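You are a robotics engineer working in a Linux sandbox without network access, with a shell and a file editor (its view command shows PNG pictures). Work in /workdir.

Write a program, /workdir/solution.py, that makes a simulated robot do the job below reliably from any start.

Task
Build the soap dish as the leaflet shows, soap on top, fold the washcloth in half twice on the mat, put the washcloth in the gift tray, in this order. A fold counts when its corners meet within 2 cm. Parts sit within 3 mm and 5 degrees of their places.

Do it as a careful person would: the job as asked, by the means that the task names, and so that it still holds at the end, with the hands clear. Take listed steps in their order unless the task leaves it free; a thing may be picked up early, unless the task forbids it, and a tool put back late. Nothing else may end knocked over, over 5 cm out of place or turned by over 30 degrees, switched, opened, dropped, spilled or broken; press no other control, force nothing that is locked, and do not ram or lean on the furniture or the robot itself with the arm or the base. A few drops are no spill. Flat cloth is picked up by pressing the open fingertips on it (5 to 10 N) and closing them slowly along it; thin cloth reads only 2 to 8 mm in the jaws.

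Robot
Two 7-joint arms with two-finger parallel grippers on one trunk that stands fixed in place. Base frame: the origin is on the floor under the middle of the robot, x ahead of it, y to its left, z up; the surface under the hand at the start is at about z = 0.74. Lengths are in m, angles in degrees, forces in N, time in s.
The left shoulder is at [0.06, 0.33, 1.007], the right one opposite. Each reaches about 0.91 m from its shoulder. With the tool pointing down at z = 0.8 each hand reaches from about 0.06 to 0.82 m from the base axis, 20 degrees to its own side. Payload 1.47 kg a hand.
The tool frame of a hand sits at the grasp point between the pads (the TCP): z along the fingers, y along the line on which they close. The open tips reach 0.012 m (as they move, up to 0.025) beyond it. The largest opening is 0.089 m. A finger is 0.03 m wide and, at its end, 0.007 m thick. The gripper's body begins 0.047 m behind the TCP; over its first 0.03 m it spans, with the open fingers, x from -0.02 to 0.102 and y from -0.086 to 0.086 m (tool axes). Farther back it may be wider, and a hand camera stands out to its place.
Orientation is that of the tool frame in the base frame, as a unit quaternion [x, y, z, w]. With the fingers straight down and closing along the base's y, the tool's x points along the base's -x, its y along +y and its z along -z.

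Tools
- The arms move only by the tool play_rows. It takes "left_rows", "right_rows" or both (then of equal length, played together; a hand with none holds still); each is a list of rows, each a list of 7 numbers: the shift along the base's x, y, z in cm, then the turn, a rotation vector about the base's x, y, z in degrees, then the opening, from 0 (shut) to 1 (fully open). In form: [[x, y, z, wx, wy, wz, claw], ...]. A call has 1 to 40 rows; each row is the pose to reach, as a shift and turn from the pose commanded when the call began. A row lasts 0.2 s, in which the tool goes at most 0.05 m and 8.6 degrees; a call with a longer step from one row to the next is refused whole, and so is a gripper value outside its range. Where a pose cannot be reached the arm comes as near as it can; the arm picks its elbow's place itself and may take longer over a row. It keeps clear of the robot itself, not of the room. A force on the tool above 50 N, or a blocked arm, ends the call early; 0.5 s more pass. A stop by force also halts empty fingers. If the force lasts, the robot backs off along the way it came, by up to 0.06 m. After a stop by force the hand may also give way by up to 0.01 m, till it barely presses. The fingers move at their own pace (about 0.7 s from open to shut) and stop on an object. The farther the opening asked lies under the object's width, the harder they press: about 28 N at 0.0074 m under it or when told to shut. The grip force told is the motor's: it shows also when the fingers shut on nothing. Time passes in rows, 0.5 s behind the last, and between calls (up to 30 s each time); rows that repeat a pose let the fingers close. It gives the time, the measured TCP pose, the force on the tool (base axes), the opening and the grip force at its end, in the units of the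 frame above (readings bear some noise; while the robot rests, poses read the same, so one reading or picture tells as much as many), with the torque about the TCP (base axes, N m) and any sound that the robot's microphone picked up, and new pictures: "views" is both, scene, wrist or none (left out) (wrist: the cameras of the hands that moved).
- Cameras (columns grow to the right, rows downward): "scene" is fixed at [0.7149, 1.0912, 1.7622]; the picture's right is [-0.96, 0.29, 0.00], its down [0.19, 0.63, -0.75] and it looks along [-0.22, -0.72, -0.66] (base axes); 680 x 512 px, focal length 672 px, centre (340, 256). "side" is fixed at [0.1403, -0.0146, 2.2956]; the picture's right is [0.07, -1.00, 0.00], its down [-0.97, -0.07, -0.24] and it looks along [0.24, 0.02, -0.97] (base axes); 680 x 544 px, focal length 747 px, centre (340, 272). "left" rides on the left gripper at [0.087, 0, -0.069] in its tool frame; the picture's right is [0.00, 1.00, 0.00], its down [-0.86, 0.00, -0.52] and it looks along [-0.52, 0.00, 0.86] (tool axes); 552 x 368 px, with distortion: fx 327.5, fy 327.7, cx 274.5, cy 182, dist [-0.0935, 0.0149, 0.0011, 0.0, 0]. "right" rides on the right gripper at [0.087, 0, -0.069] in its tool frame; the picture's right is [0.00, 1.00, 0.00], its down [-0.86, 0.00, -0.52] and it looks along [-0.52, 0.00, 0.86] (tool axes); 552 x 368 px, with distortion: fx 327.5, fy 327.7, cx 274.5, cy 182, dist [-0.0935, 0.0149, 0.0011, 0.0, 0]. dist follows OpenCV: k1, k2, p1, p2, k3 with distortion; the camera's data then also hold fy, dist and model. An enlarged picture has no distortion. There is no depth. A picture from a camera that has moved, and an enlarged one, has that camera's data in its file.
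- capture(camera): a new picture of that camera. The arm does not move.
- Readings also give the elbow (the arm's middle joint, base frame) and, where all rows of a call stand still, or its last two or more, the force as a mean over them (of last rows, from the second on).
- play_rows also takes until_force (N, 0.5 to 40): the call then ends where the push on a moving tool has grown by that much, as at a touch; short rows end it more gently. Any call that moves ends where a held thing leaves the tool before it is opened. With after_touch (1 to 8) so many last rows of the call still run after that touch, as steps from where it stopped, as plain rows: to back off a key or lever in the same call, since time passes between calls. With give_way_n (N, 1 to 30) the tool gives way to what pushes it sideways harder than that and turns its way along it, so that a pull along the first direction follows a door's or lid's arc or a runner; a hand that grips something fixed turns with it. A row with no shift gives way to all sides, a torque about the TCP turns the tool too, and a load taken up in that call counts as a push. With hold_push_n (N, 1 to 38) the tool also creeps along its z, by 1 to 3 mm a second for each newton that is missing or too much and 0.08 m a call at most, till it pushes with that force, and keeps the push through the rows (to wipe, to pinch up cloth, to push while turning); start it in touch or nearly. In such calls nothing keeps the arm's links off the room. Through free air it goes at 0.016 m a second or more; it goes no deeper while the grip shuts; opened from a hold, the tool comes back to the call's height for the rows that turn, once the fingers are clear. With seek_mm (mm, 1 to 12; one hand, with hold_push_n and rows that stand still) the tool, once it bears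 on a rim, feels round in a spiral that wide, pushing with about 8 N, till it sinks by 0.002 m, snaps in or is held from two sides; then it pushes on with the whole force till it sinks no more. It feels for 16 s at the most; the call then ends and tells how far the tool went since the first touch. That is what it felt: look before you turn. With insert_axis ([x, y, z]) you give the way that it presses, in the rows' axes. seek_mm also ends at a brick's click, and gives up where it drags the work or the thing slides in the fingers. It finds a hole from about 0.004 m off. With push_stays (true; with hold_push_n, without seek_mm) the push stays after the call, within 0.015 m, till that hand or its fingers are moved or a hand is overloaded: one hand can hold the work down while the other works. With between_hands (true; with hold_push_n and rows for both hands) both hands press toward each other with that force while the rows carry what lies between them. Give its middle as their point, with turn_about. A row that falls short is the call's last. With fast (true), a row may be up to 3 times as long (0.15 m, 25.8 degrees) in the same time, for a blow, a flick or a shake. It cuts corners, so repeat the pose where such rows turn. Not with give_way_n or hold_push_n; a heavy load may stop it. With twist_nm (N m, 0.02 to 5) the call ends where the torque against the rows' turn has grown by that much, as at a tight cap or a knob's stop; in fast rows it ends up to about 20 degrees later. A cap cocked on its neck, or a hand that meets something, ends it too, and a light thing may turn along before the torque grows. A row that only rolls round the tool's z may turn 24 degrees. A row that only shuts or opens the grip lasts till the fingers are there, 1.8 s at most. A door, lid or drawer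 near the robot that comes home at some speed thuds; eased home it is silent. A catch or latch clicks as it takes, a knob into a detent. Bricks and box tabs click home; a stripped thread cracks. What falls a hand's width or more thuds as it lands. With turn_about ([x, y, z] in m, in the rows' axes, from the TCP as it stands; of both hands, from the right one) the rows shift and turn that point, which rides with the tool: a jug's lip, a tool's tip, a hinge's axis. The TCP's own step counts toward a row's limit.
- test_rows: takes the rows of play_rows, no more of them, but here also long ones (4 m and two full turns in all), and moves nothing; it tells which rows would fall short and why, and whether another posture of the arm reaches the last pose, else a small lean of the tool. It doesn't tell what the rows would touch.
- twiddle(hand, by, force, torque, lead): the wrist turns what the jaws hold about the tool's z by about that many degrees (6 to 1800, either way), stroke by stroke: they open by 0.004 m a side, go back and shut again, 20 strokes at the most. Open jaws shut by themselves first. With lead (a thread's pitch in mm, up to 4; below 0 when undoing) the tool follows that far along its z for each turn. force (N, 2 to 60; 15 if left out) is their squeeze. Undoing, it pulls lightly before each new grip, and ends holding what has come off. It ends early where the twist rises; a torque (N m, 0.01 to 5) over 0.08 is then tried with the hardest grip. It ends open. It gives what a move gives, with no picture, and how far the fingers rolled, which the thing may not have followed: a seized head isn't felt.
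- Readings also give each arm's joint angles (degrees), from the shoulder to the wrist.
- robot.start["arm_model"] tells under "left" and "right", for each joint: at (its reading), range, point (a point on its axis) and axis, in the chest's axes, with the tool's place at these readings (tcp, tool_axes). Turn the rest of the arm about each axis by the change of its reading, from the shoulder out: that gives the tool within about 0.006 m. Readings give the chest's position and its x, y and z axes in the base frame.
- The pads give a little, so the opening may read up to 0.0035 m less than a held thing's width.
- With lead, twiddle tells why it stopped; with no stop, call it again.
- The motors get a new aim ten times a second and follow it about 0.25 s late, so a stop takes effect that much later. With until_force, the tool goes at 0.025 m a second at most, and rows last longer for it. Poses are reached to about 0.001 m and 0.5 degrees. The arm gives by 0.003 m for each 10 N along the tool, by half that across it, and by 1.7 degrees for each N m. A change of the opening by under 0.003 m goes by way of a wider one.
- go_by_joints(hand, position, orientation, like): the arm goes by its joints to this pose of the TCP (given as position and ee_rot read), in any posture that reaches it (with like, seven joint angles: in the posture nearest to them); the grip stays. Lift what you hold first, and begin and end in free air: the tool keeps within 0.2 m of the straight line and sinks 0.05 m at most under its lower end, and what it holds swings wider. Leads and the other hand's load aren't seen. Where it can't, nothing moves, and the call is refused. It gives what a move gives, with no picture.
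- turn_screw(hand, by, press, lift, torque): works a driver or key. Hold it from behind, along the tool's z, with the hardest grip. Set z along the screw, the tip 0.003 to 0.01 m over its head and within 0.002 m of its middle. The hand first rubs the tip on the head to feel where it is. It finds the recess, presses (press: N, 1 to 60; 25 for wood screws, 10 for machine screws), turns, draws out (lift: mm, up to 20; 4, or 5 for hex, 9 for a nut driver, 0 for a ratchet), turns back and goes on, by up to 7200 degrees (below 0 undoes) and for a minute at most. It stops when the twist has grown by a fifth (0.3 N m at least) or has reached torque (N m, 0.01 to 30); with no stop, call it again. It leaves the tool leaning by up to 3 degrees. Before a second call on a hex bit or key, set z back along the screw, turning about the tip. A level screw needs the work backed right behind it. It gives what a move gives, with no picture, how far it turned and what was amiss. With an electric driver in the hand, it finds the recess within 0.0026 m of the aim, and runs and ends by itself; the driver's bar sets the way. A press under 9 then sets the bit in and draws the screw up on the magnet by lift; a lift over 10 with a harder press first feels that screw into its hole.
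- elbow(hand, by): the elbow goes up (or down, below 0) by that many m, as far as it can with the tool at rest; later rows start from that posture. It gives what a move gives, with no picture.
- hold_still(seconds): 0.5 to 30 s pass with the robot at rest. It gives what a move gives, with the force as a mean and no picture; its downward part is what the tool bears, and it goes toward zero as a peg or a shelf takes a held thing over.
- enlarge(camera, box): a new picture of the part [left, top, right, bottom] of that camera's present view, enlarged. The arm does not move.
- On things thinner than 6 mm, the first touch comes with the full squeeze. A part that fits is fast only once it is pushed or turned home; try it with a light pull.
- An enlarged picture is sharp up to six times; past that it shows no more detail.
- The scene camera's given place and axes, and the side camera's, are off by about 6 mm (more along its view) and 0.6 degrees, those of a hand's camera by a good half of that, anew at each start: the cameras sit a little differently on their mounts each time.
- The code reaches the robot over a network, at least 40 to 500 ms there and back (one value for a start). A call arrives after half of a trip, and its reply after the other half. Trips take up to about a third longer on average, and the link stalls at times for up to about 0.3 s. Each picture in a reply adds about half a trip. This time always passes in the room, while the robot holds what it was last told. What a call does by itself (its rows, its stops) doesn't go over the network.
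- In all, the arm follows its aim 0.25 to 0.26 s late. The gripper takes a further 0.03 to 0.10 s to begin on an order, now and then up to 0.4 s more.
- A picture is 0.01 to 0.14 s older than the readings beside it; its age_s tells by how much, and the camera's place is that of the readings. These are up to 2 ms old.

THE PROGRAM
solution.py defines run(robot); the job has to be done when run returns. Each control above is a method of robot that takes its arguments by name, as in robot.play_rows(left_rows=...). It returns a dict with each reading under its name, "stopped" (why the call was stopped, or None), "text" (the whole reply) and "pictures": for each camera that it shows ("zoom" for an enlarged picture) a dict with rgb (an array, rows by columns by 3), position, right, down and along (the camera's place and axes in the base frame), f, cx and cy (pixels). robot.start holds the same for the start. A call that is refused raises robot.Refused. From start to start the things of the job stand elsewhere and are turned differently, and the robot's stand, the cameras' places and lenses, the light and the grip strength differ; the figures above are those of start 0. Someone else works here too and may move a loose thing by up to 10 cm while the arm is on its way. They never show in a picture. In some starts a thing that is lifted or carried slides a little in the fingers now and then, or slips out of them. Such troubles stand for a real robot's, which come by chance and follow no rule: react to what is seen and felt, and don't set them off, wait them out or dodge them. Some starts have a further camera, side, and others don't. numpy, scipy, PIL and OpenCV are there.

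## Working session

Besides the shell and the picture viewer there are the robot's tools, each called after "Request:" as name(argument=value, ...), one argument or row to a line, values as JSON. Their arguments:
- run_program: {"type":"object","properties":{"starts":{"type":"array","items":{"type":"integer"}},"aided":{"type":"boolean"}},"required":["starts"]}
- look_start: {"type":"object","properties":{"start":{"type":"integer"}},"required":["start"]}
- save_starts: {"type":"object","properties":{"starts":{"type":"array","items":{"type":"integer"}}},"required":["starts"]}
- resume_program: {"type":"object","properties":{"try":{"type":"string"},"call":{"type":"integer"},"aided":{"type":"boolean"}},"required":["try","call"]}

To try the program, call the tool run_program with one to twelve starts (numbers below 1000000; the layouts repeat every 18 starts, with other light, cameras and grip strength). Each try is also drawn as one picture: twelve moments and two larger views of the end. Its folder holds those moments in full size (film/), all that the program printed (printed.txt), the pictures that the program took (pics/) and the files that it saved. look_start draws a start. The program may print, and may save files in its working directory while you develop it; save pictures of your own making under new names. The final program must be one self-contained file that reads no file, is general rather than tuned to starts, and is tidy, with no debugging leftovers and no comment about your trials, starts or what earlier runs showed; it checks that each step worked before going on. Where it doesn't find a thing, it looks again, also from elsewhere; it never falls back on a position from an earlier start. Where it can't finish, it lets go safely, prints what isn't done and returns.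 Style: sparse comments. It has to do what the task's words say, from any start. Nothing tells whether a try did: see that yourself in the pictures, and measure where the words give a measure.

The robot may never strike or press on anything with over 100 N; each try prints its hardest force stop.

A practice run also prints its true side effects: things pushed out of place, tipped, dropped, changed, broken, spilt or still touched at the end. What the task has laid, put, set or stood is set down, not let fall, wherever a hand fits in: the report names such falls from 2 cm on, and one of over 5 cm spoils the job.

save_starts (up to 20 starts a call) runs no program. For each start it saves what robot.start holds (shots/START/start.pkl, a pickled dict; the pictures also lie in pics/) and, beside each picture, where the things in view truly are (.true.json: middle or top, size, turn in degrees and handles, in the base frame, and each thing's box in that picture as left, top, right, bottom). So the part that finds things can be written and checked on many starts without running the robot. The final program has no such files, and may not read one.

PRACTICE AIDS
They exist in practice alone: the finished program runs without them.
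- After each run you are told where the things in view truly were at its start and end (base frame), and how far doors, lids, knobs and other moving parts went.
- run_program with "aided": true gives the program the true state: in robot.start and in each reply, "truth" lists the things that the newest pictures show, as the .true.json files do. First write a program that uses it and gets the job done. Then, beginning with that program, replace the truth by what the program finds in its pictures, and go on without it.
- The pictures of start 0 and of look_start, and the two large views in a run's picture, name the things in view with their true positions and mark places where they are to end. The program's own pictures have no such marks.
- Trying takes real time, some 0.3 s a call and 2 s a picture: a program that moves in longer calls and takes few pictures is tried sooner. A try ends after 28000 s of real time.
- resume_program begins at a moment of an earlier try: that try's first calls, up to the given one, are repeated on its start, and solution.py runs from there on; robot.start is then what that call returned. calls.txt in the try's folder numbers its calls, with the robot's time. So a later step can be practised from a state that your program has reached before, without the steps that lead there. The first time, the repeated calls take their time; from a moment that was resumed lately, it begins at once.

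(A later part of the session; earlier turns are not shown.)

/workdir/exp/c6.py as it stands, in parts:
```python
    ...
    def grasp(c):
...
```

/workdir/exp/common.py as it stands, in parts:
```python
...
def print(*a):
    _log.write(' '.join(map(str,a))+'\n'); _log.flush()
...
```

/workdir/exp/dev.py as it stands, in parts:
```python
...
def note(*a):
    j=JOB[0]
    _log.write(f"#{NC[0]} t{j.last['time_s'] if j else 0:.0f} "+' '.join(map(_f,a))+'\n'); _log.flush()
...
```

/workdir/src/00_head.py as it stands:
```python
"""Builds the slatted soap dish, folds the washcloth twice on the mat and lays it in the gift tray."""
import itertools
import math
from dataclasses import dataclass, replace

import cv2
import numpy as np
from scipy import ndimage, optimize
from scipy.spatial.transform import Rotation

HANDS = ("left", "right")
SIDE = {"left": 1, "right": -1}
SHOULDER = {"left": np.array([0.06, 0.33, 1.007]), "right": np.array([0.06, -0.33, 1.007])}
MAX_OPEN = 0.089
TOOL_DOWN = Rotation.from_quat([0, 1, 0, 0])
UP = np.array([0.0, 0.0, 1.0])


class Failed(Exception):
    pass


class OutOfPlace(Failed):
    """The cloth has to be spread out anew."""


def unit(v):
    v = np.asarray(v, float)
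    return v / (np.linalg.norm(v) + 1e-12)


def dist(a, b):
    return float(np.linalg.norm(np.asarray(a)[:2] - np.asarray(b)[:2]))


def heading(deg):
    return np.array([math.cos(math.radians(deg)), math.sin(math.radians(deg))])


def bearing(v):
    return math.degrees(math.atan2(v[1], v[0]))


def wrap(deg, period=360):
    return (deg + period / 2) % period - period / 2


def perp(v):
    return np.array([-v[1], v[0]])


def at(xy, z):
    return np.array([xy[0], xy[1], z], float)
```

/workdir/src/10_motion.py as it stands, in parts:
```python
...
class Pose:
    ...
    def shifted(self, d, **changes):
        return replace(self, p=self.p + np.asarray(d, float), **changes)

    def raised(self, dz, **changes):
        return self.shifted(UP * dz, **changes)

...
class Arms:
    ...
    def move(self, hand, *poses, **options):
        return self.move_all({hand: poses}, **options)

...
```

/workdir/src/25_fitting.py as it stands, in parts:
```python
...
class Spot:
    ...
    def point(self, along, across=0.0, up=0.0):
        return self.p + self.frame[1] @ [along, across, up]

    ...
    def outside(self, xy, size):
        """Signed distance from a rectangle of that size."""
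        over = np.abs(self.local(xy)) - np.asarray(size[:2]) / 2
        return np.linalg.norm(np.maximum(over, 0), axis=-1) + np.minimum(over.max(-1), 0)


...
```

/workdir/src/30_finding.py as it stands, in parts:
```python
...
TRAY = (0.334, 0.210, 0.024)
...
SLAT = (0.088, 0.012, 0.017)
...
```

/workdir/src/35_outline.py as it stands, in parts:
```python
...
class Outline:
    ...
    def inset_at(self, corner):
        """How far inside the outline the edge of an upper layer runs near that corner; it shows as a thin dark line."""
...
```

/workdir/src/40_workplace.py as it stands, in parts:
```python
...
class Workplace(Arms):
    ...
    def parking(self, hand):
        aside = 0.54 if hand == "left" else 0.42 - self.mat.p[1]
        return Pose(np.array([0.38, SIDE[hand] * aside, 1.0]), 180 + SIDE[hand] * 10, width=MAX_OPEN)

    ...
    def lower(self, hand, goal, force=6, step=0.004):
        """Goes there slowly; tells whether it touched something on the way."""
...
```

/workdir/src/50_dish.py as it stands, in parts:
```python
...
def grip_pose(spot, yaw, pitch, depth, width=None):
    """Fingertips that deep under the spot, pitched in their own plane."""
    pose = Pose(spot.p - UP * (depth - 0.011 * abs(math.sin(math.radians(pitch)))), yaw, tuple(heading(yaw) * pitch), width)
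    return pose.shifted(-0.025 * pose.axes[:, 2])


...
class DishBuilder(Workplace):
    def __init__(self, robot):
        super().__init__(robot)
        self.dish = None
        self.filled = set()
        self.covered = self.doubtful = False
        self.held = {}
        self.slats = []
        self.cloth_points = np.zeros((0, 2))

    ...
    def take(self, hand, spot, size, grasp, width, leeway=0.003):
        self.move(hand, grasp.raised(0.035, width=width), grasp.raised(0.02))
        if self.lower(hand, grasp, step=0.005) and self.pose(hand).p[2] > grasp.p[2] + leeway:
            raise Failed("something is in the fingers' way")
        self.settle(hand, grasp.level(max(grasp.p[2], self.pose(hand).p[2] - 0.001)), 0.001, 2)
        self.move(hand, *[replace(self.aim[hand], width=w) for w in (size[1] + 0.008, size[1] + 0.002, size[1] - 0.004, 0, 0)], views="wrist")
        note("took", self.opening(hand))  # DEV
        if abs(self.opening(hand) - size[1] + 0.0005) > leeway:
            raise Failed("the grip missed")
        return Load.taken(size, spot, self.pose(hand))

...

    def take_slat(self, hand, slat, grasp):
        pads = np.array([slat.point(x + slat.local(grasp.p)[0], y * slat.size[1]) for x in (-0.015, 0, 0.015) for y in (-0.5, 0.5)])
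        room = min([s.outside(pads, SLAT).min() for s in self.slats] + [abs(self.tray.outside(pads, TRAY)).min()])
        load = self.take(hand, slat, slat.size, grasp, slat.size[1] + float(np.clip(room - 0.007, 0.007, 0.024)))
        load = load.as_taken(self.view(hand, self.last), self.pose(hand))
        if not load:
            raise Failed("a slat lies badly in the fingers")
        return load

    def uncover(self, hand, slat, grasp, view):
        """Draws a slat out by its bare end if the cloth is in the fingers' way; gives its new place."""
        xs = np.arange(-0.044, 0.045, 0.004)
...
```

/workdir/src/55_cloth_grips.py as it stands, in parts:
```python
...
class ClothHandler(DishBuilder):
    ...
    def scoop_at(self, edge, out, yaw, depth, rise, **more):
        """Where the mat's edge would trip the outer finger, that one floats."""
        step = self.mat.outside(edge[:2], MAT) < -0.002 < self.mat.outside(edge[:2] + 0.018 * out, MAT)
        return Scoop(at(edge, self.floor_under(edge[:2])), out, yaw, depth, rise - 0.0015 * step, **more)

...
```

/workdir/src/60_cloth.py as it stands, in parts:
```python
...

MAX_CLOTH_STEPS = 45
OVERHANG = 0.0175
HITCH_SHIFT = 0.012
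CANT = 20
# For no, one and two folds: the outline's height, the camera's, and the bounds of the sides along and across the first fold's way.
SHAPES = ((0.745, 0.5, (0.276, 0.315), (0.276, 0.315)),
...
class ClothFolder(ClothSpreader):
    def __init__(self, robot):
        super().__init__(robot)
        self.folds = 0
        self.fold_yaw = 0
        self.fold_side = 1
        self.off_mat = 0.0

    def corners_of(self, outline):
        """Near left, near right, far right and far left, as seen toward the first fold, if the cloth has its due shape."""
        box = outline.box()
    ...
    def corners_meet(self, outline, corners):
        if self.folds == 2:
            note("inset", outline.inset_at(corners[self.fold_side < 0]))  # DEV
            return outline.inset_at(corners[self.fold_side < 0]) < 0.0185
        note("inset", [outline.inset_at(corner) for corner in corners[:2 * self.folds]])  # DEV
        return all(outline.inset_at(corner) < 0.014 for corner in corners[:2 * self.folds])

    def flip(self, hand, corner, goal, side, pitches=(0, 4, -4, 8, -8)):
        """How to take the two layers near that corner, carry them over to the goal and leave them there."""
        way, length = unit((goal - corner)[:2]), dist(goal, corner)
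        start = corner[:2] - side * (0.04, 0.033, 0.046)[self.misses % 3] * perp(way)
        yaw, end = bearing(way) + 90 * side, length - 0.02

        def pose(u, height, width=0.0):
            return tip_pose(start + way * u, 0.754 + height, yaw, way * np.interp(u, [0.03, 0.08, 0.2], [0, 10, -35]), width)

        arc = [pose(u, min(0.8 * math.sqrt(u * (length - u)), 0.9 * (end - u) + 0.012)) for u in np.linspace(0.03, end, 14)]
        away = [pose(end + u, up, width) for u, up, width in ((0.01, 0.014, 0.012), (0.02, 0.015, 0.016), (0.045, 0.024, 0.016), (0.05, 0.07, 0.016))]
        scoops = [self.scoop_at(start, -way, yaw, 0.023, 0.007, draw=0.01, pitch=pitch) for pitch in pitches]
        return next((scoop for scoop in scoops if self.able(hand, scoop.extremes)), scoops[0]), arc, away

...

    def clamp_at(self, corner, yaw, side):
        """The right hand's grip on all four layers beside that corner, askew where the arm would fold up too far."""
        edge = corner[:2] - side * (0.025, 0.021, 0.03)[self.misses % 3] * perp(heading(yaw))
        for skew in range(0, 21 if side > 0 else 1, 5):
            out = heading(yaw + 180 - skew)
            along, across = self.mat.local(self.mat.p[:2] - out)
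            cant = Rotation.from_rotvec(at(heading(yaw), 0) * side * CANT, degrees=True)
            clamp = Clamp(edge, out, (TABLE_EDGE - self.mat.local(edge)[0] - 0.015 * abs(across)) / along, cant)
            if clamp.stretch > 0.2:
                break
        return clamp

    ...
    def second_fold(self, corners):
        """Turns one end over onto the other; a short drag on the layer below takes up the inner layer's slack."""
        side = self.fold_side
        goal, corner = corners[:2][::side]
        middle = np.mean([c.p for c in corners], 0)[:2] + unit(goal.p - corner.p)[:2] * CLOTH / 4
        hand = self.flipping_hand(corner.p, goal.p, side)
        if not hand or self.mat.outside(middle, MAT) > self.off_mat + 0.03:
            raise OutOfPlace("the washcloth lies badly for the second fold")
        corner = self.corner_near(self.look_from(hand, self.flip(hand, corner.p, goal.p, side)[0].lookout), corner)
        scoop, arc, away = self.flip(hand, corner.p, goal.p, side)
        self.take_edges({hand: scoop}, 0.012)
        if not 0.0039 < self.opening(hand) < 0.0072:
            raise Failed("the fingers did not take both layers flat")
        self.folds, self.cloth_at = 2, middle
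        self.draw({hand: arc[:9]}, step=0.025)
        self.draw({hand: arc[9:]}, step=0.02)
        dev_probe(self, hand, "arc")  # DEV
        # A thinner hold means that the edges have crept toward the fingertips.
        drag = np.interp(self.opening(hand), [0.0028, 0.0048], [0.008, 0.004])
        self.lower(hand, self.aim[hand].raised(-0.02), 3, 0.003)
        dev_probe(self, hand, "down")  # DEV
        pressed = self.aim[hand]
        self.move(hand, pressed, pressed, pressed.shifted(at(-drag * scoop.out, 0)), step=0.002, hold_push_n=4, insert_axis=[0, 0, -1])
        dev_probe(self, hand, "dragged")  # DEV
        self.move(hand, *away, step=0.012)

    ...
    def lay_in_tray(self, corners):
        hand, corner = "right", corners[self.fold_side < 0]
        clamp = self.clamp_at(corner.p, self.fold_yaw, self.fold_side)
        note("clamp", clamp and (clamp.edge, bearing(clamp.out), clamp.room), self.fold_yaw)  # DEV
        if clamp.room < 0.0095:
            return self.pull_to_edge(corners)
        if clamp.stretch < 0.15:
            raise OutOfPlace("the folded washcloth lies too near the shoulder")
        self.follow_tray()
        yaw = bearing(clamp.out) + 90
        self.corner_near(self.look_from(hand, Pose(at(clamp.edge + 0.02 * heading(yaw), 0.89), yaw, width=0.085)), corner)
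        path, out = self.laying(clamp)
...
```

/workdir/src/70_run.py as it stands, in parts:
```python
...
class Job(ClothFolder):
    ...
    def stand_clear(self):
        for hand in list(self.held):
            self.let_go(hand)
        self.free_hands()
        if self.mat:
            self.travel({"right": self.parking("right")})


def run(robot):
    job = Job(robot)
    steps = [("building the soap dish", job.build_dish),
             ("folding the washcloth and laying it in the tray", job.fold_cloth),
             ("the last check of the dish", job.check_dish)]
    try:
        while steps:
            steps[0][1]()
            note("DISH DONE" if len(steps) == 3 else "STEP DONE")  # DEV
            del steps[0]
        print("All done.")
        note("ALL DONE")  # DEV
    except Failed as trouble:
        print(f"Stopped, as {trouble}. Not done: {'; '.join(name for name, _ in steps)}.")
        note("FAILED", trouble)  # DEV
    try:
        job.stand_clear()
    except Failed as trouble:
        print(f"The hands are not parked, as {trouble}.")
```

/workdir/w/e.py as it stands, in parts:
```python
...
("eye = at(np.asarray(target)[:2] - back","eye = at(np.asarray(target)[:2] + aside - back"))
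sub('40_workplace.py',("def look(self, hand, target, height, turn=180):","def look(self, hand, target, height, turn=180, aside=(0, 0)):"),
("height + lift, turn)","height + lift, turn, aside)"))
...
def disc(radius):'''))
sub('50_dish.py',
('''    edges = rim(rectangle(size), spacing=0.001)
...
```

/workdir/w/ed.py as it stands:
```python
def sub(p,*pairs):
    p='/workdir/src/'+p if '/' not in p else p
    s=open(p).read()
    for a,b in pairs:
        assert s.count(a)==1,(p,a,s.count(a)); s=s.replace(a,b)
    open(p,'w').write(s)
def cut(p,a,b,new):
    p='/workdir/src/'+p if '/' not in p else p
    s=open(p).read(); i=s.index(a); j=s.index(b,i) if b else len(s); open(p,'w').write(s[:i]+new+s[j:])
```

```bash
cd /workdir; sed -n '/^#48[0-9] /,$p' runs/082_start120/log.txt | cut -c1-250 | grep -v "edge touch" | tail -32; python3 - <<'E'
import cv2,glob,numpy as np
fs=sorted(glob.glob('/workdir/runs/082_start120/pics/*.png'))[-7:-1]
ims=[cv2.putText(cv2.imread(f),f[-13:],(5,20),0,.6,(0,0,255),2) for f in fs]
cv2.imwrite('/workdir/w/a.png',np.vstack([np.hstack(ims[:3]),np.hstack(ims[3:])]))
E
for d in runs/08[12]*; do echo -n "${d: -3} "; grep -E "sides 2" $d/log.txt | tail -1 | cut -d' ' -f5-; done; cat src/35_outline.py | sed -n 60,102p; sed -n 1,53p src/00_head.py | grep -n -A4 "class "
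```

```text
#485 t1108 cloth 0.25 <509.8,0.9,756.0 y81.8 s0.00> [0.1497 0.1551] [<574.8,-84.0,756.0 y-56.7 s1.00> <593.9,59.1,756.0 y28.6 s0.71> <442.8,81.2,756.0 y135.7 s0.67> <425.0,-56.3,756.0 y-155.9 s0.65>] 
   TRUE [[432, -63, 745], [431, -64, 751], [426, -57, 759], [435, -49, 773]] open 0.27 top 0.773 d01 1 d23 12 d02 8 d13 16 d03 14 d12 9
#485 t1108 sides 2 [0.153 0.139 0.152 0.144] 0.9576
#485 t1108 STATE 2 True order [0, 1, 2, 3] along [0, 1, -5, -14] across [0, -1, -7, 1] z [5, 11, 19, 33] xy 16 xyz 31
#485 t1108 inset 0.012
#485 t1108 clamp [[0.4285 -0.03157] 171.8 -0.0397] -8.162
#485 t1108 pull left [0.4725 0.07682 0.74] [-0.05476 0.09344 0] 171.8
#486 t1111 corner <442.8,81.2,756.0 y135.7 s0.67> <441.8,81.3,756.0 y134.4 s0.45>
#490 t1118 scoop [[0.0208 [0.5 0.9 7.3]]]
#491 t1121 scoop [[0.0115 [-0.3 1.5 5]]]
#492 t1121 PROBE hitched P<469.2,50.8,776.2 y171.8 l-1.6,-9.9> [-0.3 1.5 5] 0.0115 along [0, 1, -4, -16] across [0, -1, -7, 0] z [5, 11, 19, 33] xy 17
#494 t1124 PROBE pulled P<414.0,143.7,779.5 y171.8 l-1.8,-9.8> [-0.1 0.1 2.4] 0.0115 along [0, 0, -8, -25] across [0, -2, -10, -8] z [2, 8, 16, 30] xy 26
#496 t1129 cloth 0.252 <458.6,82.8,756.0 y86.4 s0.00> [0.1522 0.1551] [<530.8,2.2,756.0 y-52.0 s1.00> <533.9,147.1,756.0 y36.3 s0.70> <394.3,163.7,756.0 y117.2 s0.63> <377.1,21.5,756.0 y-156.8 s0.42> <390.9,11.1,756.0 y-109.2 s0.09>] 
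   TRUE [[387, 10, 742], [385, 10, 748], [377, 18, 756], [382, 35, 770]] open 0.27 top 0.77 d01 2 d23 18 d02 13 d13 25 d03 25 d12 11
#496 t1129 sides 2 [0.141 0.143 0.155 0.145] 0.9469
#496 t1129 STATE 2 True order [0, 1, 2, 3] along [0, 0, -7, -25] across [0, -2, -10, -7] z [2, 8, 16, 30] xy 25 xyz 38
#496 t1129 inset 0.018
#496 t1129 clamp [[0.3787 0.04646] 176.4 0.01188] -3.646
#498 t1134 tray <596.4,-294.0,765.6 y237.4 s0.94>
#499 t1138 corner <377.1,21.5,756.0 y-156.8 s0.42> <377.3,17.7,756.0 y-150.9 s0.61>
#505 t1149 PROBE shut P<379.2,50.9,774.6 y-85.9 l44.8,-18.8> [0.6 0.5 2.3] 0.0095 along [0, 1, -9, -22] across [0, -1, -5, -8] z [20, 29, 40, 44] xy 24
#510 t1167 cloth 0.245 <560.1,-356.5,756.0 y65.0 s0.00> [0.1494 0.1626] [<591.2,-449.2,756.0 y-75.2 s1.00> <660.6,-333.5,756.0 y11.0 s0.88> <528.7,-262.7,756.0 y108.5 s0.86> <462.2,-374.9,756.0 y166.5 s0.06> <464.5,-394.3,756.0 y-140.2 s0.33>] 
   TRUE [[482, -371, 749], [470, -399, 749], [462, -391, 763], [465, -379, 777]] open 0.25 top 0.784 d01 30 d23 12 d02 28 d13 21 d03 19 d12 11
#510 t1167 sides 2 [0.15 0.146 0.138 0.135] 0.8963
#510 t1167 STATE 2 True order [0, 1, 2, 3] along [0, 30, 27, 14] across [0, 1, -10, -12] z [9, 9, 23, 37] xy 30 xyz 35
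#510 t1167 inset 0.009434
#510 t1167 STEP DONE
#511 t1169 soap rough <653.9,-216.7,796.1 y144.0 s0.74>
#511 t1169 dish <654.2,-216.9,760.6 y326.9 s0.83>
#511 t1169 soap <654.0,-216.6,796.4 y146.6 s0.85> [-0.3856 0.112] -0.2726
#511 t1169 STEP DONE
#511 t1169 ALL DONE
t57 [0.148 0.134 0.146 0.15] 0.9112
t61 [0.152 0.155 0.148 0.151] 0.9371
t63 [0.151 0.153 0.141 0.138] 0.9072
t64 [0.152 0.148 0.15 0.15] 0.9304
t65 [0.151 0.135 0.147 0.154] 0.9077
t68 [0.149 0.152 0.149 0.151] 0.9362
t69 [0.149 0.139 0.151 0.149] 0.8994
t71 [0.152 0.145 0.147 0.146] 0.9119
108 [0.149 0.147 0.151 0.15] 0.9277
109 112 [0.157 0.155 0.149 0.152] 0.9313
113 [0.152 0.156 0.147 0.147] 0.9243
114 [0.145 0.152 0.152 0.149] 0.9163
115 116 [0.151 0.149 0.15 0.143] 0.9324
118 [0.15 0.147 0.145 0.149] 0.9236
120 [0.15 0.146 0.138 0.135] 0.8963
121 [0.15 0.149 0.149 0.143] 0.9285
122 [0.152 0.152 0.145 0.131] 0.9016
124 [0.152 0.153 0.15 0.152] 0.9332
        before, after = self.points - np.roll(self.points, 12, 0), np.roll(self.points, -12, 0) - self.points
        bend = np.degrees(np.arctan2(before[:, 0] * after[:, 1] - before[:, 1] * after[:, 0], (before * after).sum(1)))
        corners = []
        for i in np.flatnonzero((bend == ndimage.maximum_filter1d(bend, 25, mode="wrap")) & (bend > 32)):
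            if not self.in_view[np.arange(i - 14, i + 15) % n].all():
                continue
            (p, u, rough_p), (q, v, rough_q) = (fit_line(self.points[(i + np.arange(*span)) % n]) for span in ((-22, -3), (4, 23)))
            angle = abs(wrap(bearing(v) - bearing(u)))
            apex = p + u * np.linalg.lstsq(np.c_[u, -v], q - p, rcond=None)[0][0]
            blunt = dist(apex, self.points[i])
            score = (np.interp(angle, [30, 75, 110, 160], [0.1, 1, 1, 0.5]) * np.interp(blunt, [0.002, 0.006], [1, 0.35])
                     * np.interp(rough_p + rough_q, [0.0004, 0.0016], [1, 0.5]))
            corners.append(Spot(at(apex if blunt < 0.004 else self.points[i], self.z), bearing(u - v), float(score)))
        return corners

    def nearest(self, xy, within):
        near = [c for c in self.corners if dist(c.p, xy) < within]
        return min(near, key=lambda c: dist(c.p, xy) - within * c.score, default=None)

    def between(self, a, b):
        """The points from one corner on to the other."""
        i, j = (np.linalg.norm(self.points - c.p[:2], axis=1).argmin() for c in (a, b))
        return np.roll(self.points, -i, 0)[:(j - i) % len(self.points) + 1]

    def inset_at(self, corner):
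        """How far inside the outline the edge of an upper layer runs near that corner; it shows as a thin dark line."""
        plan = Plan(self.view, corner.p, 0.1, self.z + 0.004)
        inside = cv2.fillPoly(np.zeros(plan.seen.shape, np.uint8), [np.int32(plan.cells(self.points).round())], 1)
        depth = ndimage.distance_transform_edt(inside) * plan.cell
        near = (depth > 0.006) & (np.linalg.norm(plan.points - corner.p, axis=-1) < 0.065)
        shade, gap = plan.sample(self.view.log[..., 1]), 1.6 * np.linalg.norm(self.view.origin - corner.p) / self.view.k[0, 0]
        dark = np.zeros(near.sum())
        for way in map(heading, range(0, 180, 6)):
            line = plan.points[near][:, None, :2] + np.linspace(-0.012, 0.012, 13)[:, None] * way
            left, middle, right = (self.view.sample(shade, plan.cells(line + k * gap * perp(way))) for k in (-1, 0, 1))
            bend = left + right - 2 * middle
            dark = np.maximum(dark, np.minimum(bend[:, :7].mean(1), bend[:, 6:].mean(1)))
        return float(np.sort(np.r_[np.zeros(4), depth[near][dark > 0.05]])[-4])

    def box(self):
        """The smallest rectangle round it; its x lies along the shorter side."""
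        centre, size, yaw = cv2.minAreaRect(np.float32(self.points * 1000))
        return Spot(at(np.array(centre) / 1000, self.z), wrap(yaw + 90 * (size[0] > size[1]), 180), size=tuple(sorted(np.array(size) / 1000)))
19:class Failed(Exception):
20-    pass
21-
22-
23:class OutOfPlace(Failed):
24-    """The cloth has to be spread out anew."""
25-
26-
27-def unit(v):
```

View /workdir/w/a.png

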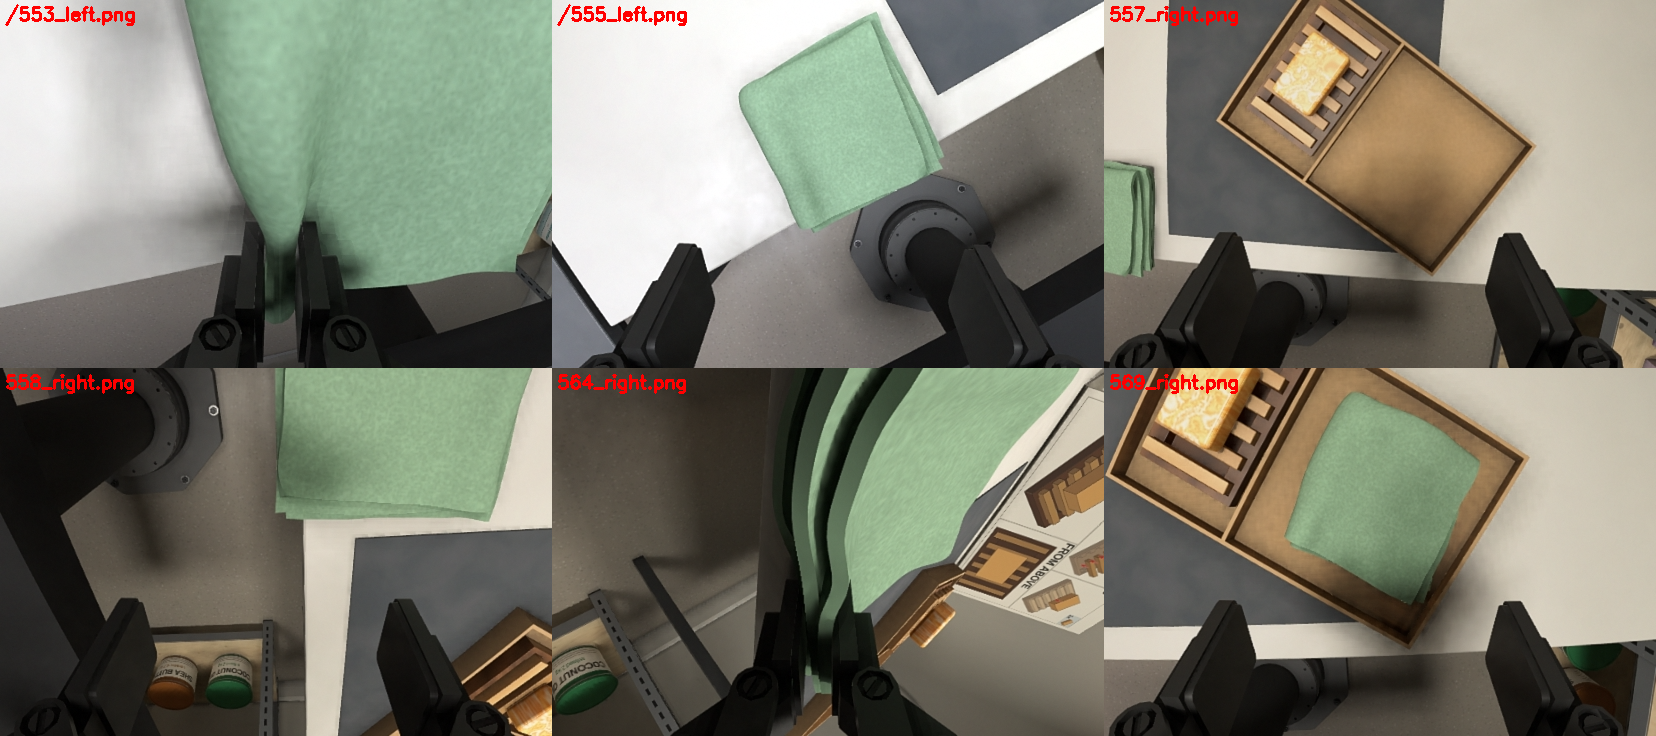

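```bash
cd /workdir; python3 - <<'E'
exec(open('w/ed.py').read())
sub('40_workplace.py',("0.42 - self.mat.p[1]","0.42 - (self.mat.p[1] if self.mat else 0)"))
sub('00_head.py',("class OutOfPlace(Failed):",'class Blocked(Failed):\n    """The fingers cannot get down round a thing."""\n\n\nclass OutOfPlace(Failed):'))
sub('50_dish.py',
("""raise Failed("something is in the fingers' way")""","""raise Blocked("something is in the fingers' way")"""),
("        self.slats = []\n        self.cloth_points","        self.slats, self.blocked = [], []\n        self.cloth_points"),
("""        load = self.take(hand, slat, slat.size, grasp, slat.size[1] + float(np.clip(room - 0.007, 0.007, 0.024)))
""","""        try:
            load = self.take(hand, slat, slat.size, grasp, slat.size[1] + float(np.clip(room - 0.007, 0.007, 0.024)))
        except Blocked:
            if any(dist(slat.p, p) < 0.01 for p in self.blocked):
                self.slide_off(hand, slat, grasp)
            self.blocked.append(slat.p)
            raise
"""),
("    def take_slat(self",'''    def slide_off(self, hand, slat, grasp):
        """Presses on a slat that the fingers cannot get round, and slides it to its freer side."""
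        def room(side):
            beside = np.array([slat.point(x, side * 0.025) for x in (-0.03, 0, 0.03)])
            return min([s.outside(beside, SLAT).min() for s in self.slats] + [self.tray.outside(beside, TRAY).min()])

        way = at(perp(heading(slat.yaw)) * max((1, -1), key=room), 0)
        top = grip_pose(replace(slat, p=slat.p + 0.002 * way), grasp.yaw, float(np.dot(grasp.lean, heading(grasp.yaw))), 0, 0)
        self.move(hand, self.aim[hand].raised(0.025), *[top.raised(0.03)] * 3, top.raised(0.01), step=0.015)
        if self.lower(hand, top.raised(-0.005), 3, 0.003):
            self.move(hand, self.aim[hand].shifted(0.03 * way), step=0.003, hold_push_n=3.5, insert_axis=[0, 0, -1])

    def take_slat(self'''))
sub('60_cloth.py',
("MAX_CLOTH_STEPS = 45","MAX_CLOTH_STEPS = 60"),
("OVERHANG = 0.0175","OVERHANG = 0.019"),
("CANT = 20\n",""),
("length - 0.02\n","length - 0.0195\n"),
("[0.008, 0.004])","[0.0125, 0.005])"),
("        self.off_mat = 0.0\n","        self.off_mat = 0.0\n        self.bottom_corner = None\n        self.inset = self.lag = 0.0\n"),
("""        if self.folds == 2:
            note("inset", outline.inset_at(corners[self.fold_side < 0]))  # DEV
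            return outline.inset_at(corners[self.fold_side < 0]) < 0.0185
""","""        if self.folds == 2:
            corner = corners[self.fold_side < 0]
            if self.bottom_corner:
                self.lag = self.fold_side * perp(heading(self.fold_yaw)) @ (corner.p - self.bottom_corner.p)[:2]
            self.inset, self.bottom_corner = outline.inset_at(corner), None
            note("inset", self.inset, "lag", self.lag)  # DEV
            return self.inset < 0.0185
"""),
("        self.folds, self.cloth_at = 2, middle\n","        self.folds, self.cloth_at, self.bottom_corner = 2, middle, goal\n"),
("""        scoops = [self.scoop_at(start, -way, yaw, 0.023, 0.007, draw=0.01, pitch=pitch) for pitch in pitches]
""","""        deeper = (0, 0.003, 0.0055)[self.misses % 3]
        scoops = [self.scoop_at(start + deeper * way, -way, yaw, 0.023, 0.007, draw=0.01 + deeper, pitch=pitch) for pitch in pitches]
"""),
("def clamp_at(self, corner, yaw, side):","def clamp_at(self, corner, yaw, side, cant=15):"),
("""            cant = Rotation.from_rotvec(at(heading(yaw), 0) * side * CANT, degrees=True)
""","""            tilt = Rotation.from_rotvec(at(heading(yaw), 0) * side * cant, degrees=True)
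"""),
("/ along, cant)","/ along, tilt)"),
("""        clamp = self.clamp_at(corner.p, self.fold_yaw, self.fold_side)
        note("clamp", clamp""","""        # Less cant takes the upper layers back toward the crease, as is due where they reach past the bottom one.
        cant = np.interp(self.inset, [0.011, 0.016], [11, 19]) - np.interp(self.lag, [0.003, 0.015], [-2, 5])
        clamp = self.clamp_at(corner.p, self.fold_yaw, self.fold_side, cant)
        note("cant", cant)  # DEV
        note("clamp", clamp"""))
cut('70_run.py',"def run(robot):",None,'''def run(robot):
    job = Job(robot)
    steps = [("building the soap dish", job.build_dish),
             ("folding the washcloth and laying it in the tray", job.fold_cloth),
             ("the last check of the dish", job.check_dish)]
    try:
        while steps:
            steps[0][1]()
            note("DISH DONE" if len(steps) == 3 else "STEP DONE")  # DEV
            del steps[0]
        print("All done.")
        note("ALL DONE")  # DEV
    except Exception as trouble:
        print(f"Stopped: {trouble}. Not done: {'; '.join(name for name, _ in steps)}.")
        note("FAILED", trouble, __import__("traceback").format_exc())  # DEV
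    try:
        job.stand_clear()
    except Failed as trouble:
        print(f"The hands are not parked, as {trouble}.")
''')
E
python3 build.py exp/dev.py exp/c1.py; python3 w/undef.py; grep -n "self.mat\b" src/40_workplace.py | head -20; sed -n '/def locate_mat/,/def locate_tray/p' src/40_workplace.py; sed -n '/def lower/,/^    def [a-k]/p' src/*.py | head -24; for s in 0 12 14 15; do python3 w/t24.py $s | cut -c1-230 & done; wait; cat runs/082_start115/r*.pkl 2>/dev/null | wc -c
```

```text
2270 lines
undefined {}
self attrs set()
unused ['variant', 'save_state', 'load_state'] ['T0']
16:        self.mat = self.tray = None
26:        x, y, z = (pose.p + GRIPPER @ pose.axes.T - self.mat.p).T
35:        aside = 0.54 if hand == "left" else 0.42 - (self.mat.p[1] if self.mat else 0)
103:            self.mat = find_mat(views["left"] + views["right"])
104:            if self.mat:
110:        guess = find_tray(views, self.mat) if views else self.tray
113:                target = guess.p if guess else self.mat.point(*offset)
114:                guess = find_tray([self.look("right", target, 0.42)], self.mat)
149:            views = views + self.round_views("left", Spot(self.mat.point(along, across), self.mat.yaw), 0.88)
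150:            mat = self.calibrate("left", views, MAT_RIM, self.mat, 0, 0.018)
152:                self.mat = mat
    def locate_mat(self):
        views = {h: [] for h in HANDS}
        for x, y, height in ((0.62, 0.22, 0.52), (0.7, 0.3, 0.56), (0.52, 0.3, 0.56)):
            poses = {h: viewing_pose(h, np.array([x, SIDE[h] * (y + 0.04), TABLE_Z]), height) for h in HANDS}
            reply = self.travel({h: replace(pose, width=MAX_OPEN) for h, pose in poses.items()}, views="wrist")
            for hand in HANDS:
                views[hand].append(self.view(hand, reply))
            self.mat = find_mat(views["left"] + views["right"])
            if self.mat:
                return views
        raise Failed("the mat is nowhere to be seen")

    def locate_tray(self, views=()):
    def lower(self, hand, goal, force=6, step=0.004):
        """Goes there slowly; tells whether it touched something on the way."""
        for _ in range(4):
            start, rest = self.pose(hand).p, self.force(hand)
            reply = self.move(hand, goal, step=step, until_force=force)
            if not reply["stopped"]:
                return False
            if ("force" not in reply["stopped"] or np.linalg.norm(self.force(hand) - rest) > 0.45 * force
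                    or np.linalg.norm(self.pose(hand).p - start) < 0.0007):
                break
        return True
# ---------------------------------------------------------------- the soap dish

CARRY_Z = 0.781
MAX_TROUBLES = 8
PITCHES = (0, -8, 8, -16, 16, -22, 22, -30, -38)
SLAT_GRIP, TIPPED_GRIP, SOAP_GRIP = 0.0085, 0.007, 0.02


def grip_pose(spot, yaw, pitch, depth, width=None):
    """Fingertips that deep under the spot, pitched in their own plane."""
    pose = Pose(spot.p - UP * (depth - 0.011 * abs(math.sin(math.radians(pitch)))), yaw, tuple(heading(yaw) * pitch), width)
    return pose.shifted(-0.025 * pose.axes[:, 2])

0 mat [ 0.56 -0.04] 0 tray [-0.01 -0.37] -15 place [-0.07  0.  ] 0 -1 off [ -30  -26 -171  -26  -26  -26] right pull right -180 [-0.1   0.13] clamp [ 0.32 -0.05] 180 0.27 lay 165 1.4
12 mat [ 0.61 -0.19] 0 tray [-0.02 -0.1 ] -122 place [-0.09  0.26] -10 -1 off [ 98  14  72 -75 245 219] left pull left 170 [-0.06  0.11] clamp [0.37 0.06] 170 0.42 lay 148 3.6
15 mat [0.61 0.01] 0 tray [-0.01 -0.35] 14 place [-0.07  0.  ] 0 1 off [ -30  -26 -171  -26  -26  -26] left pull right 0 [-0.1  -0.13] clamp [0.37 0.02] 180 0.25 lay 104 4.0
14 mat [ 0.51 -0.29] 0 tray [-0.09 -0.36] -87 place [-0.04  0.05] -10 -1 off [ -62  -36 -138  -65   35    9] right pull right 170 [-0.11  0.2 ] clamp [ 0.27 -0.16] 170 0.19 lay 93 10.3
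0
```

```bash
cd /workdir; cp -r src w/src_083
```

```text
(no output)
```

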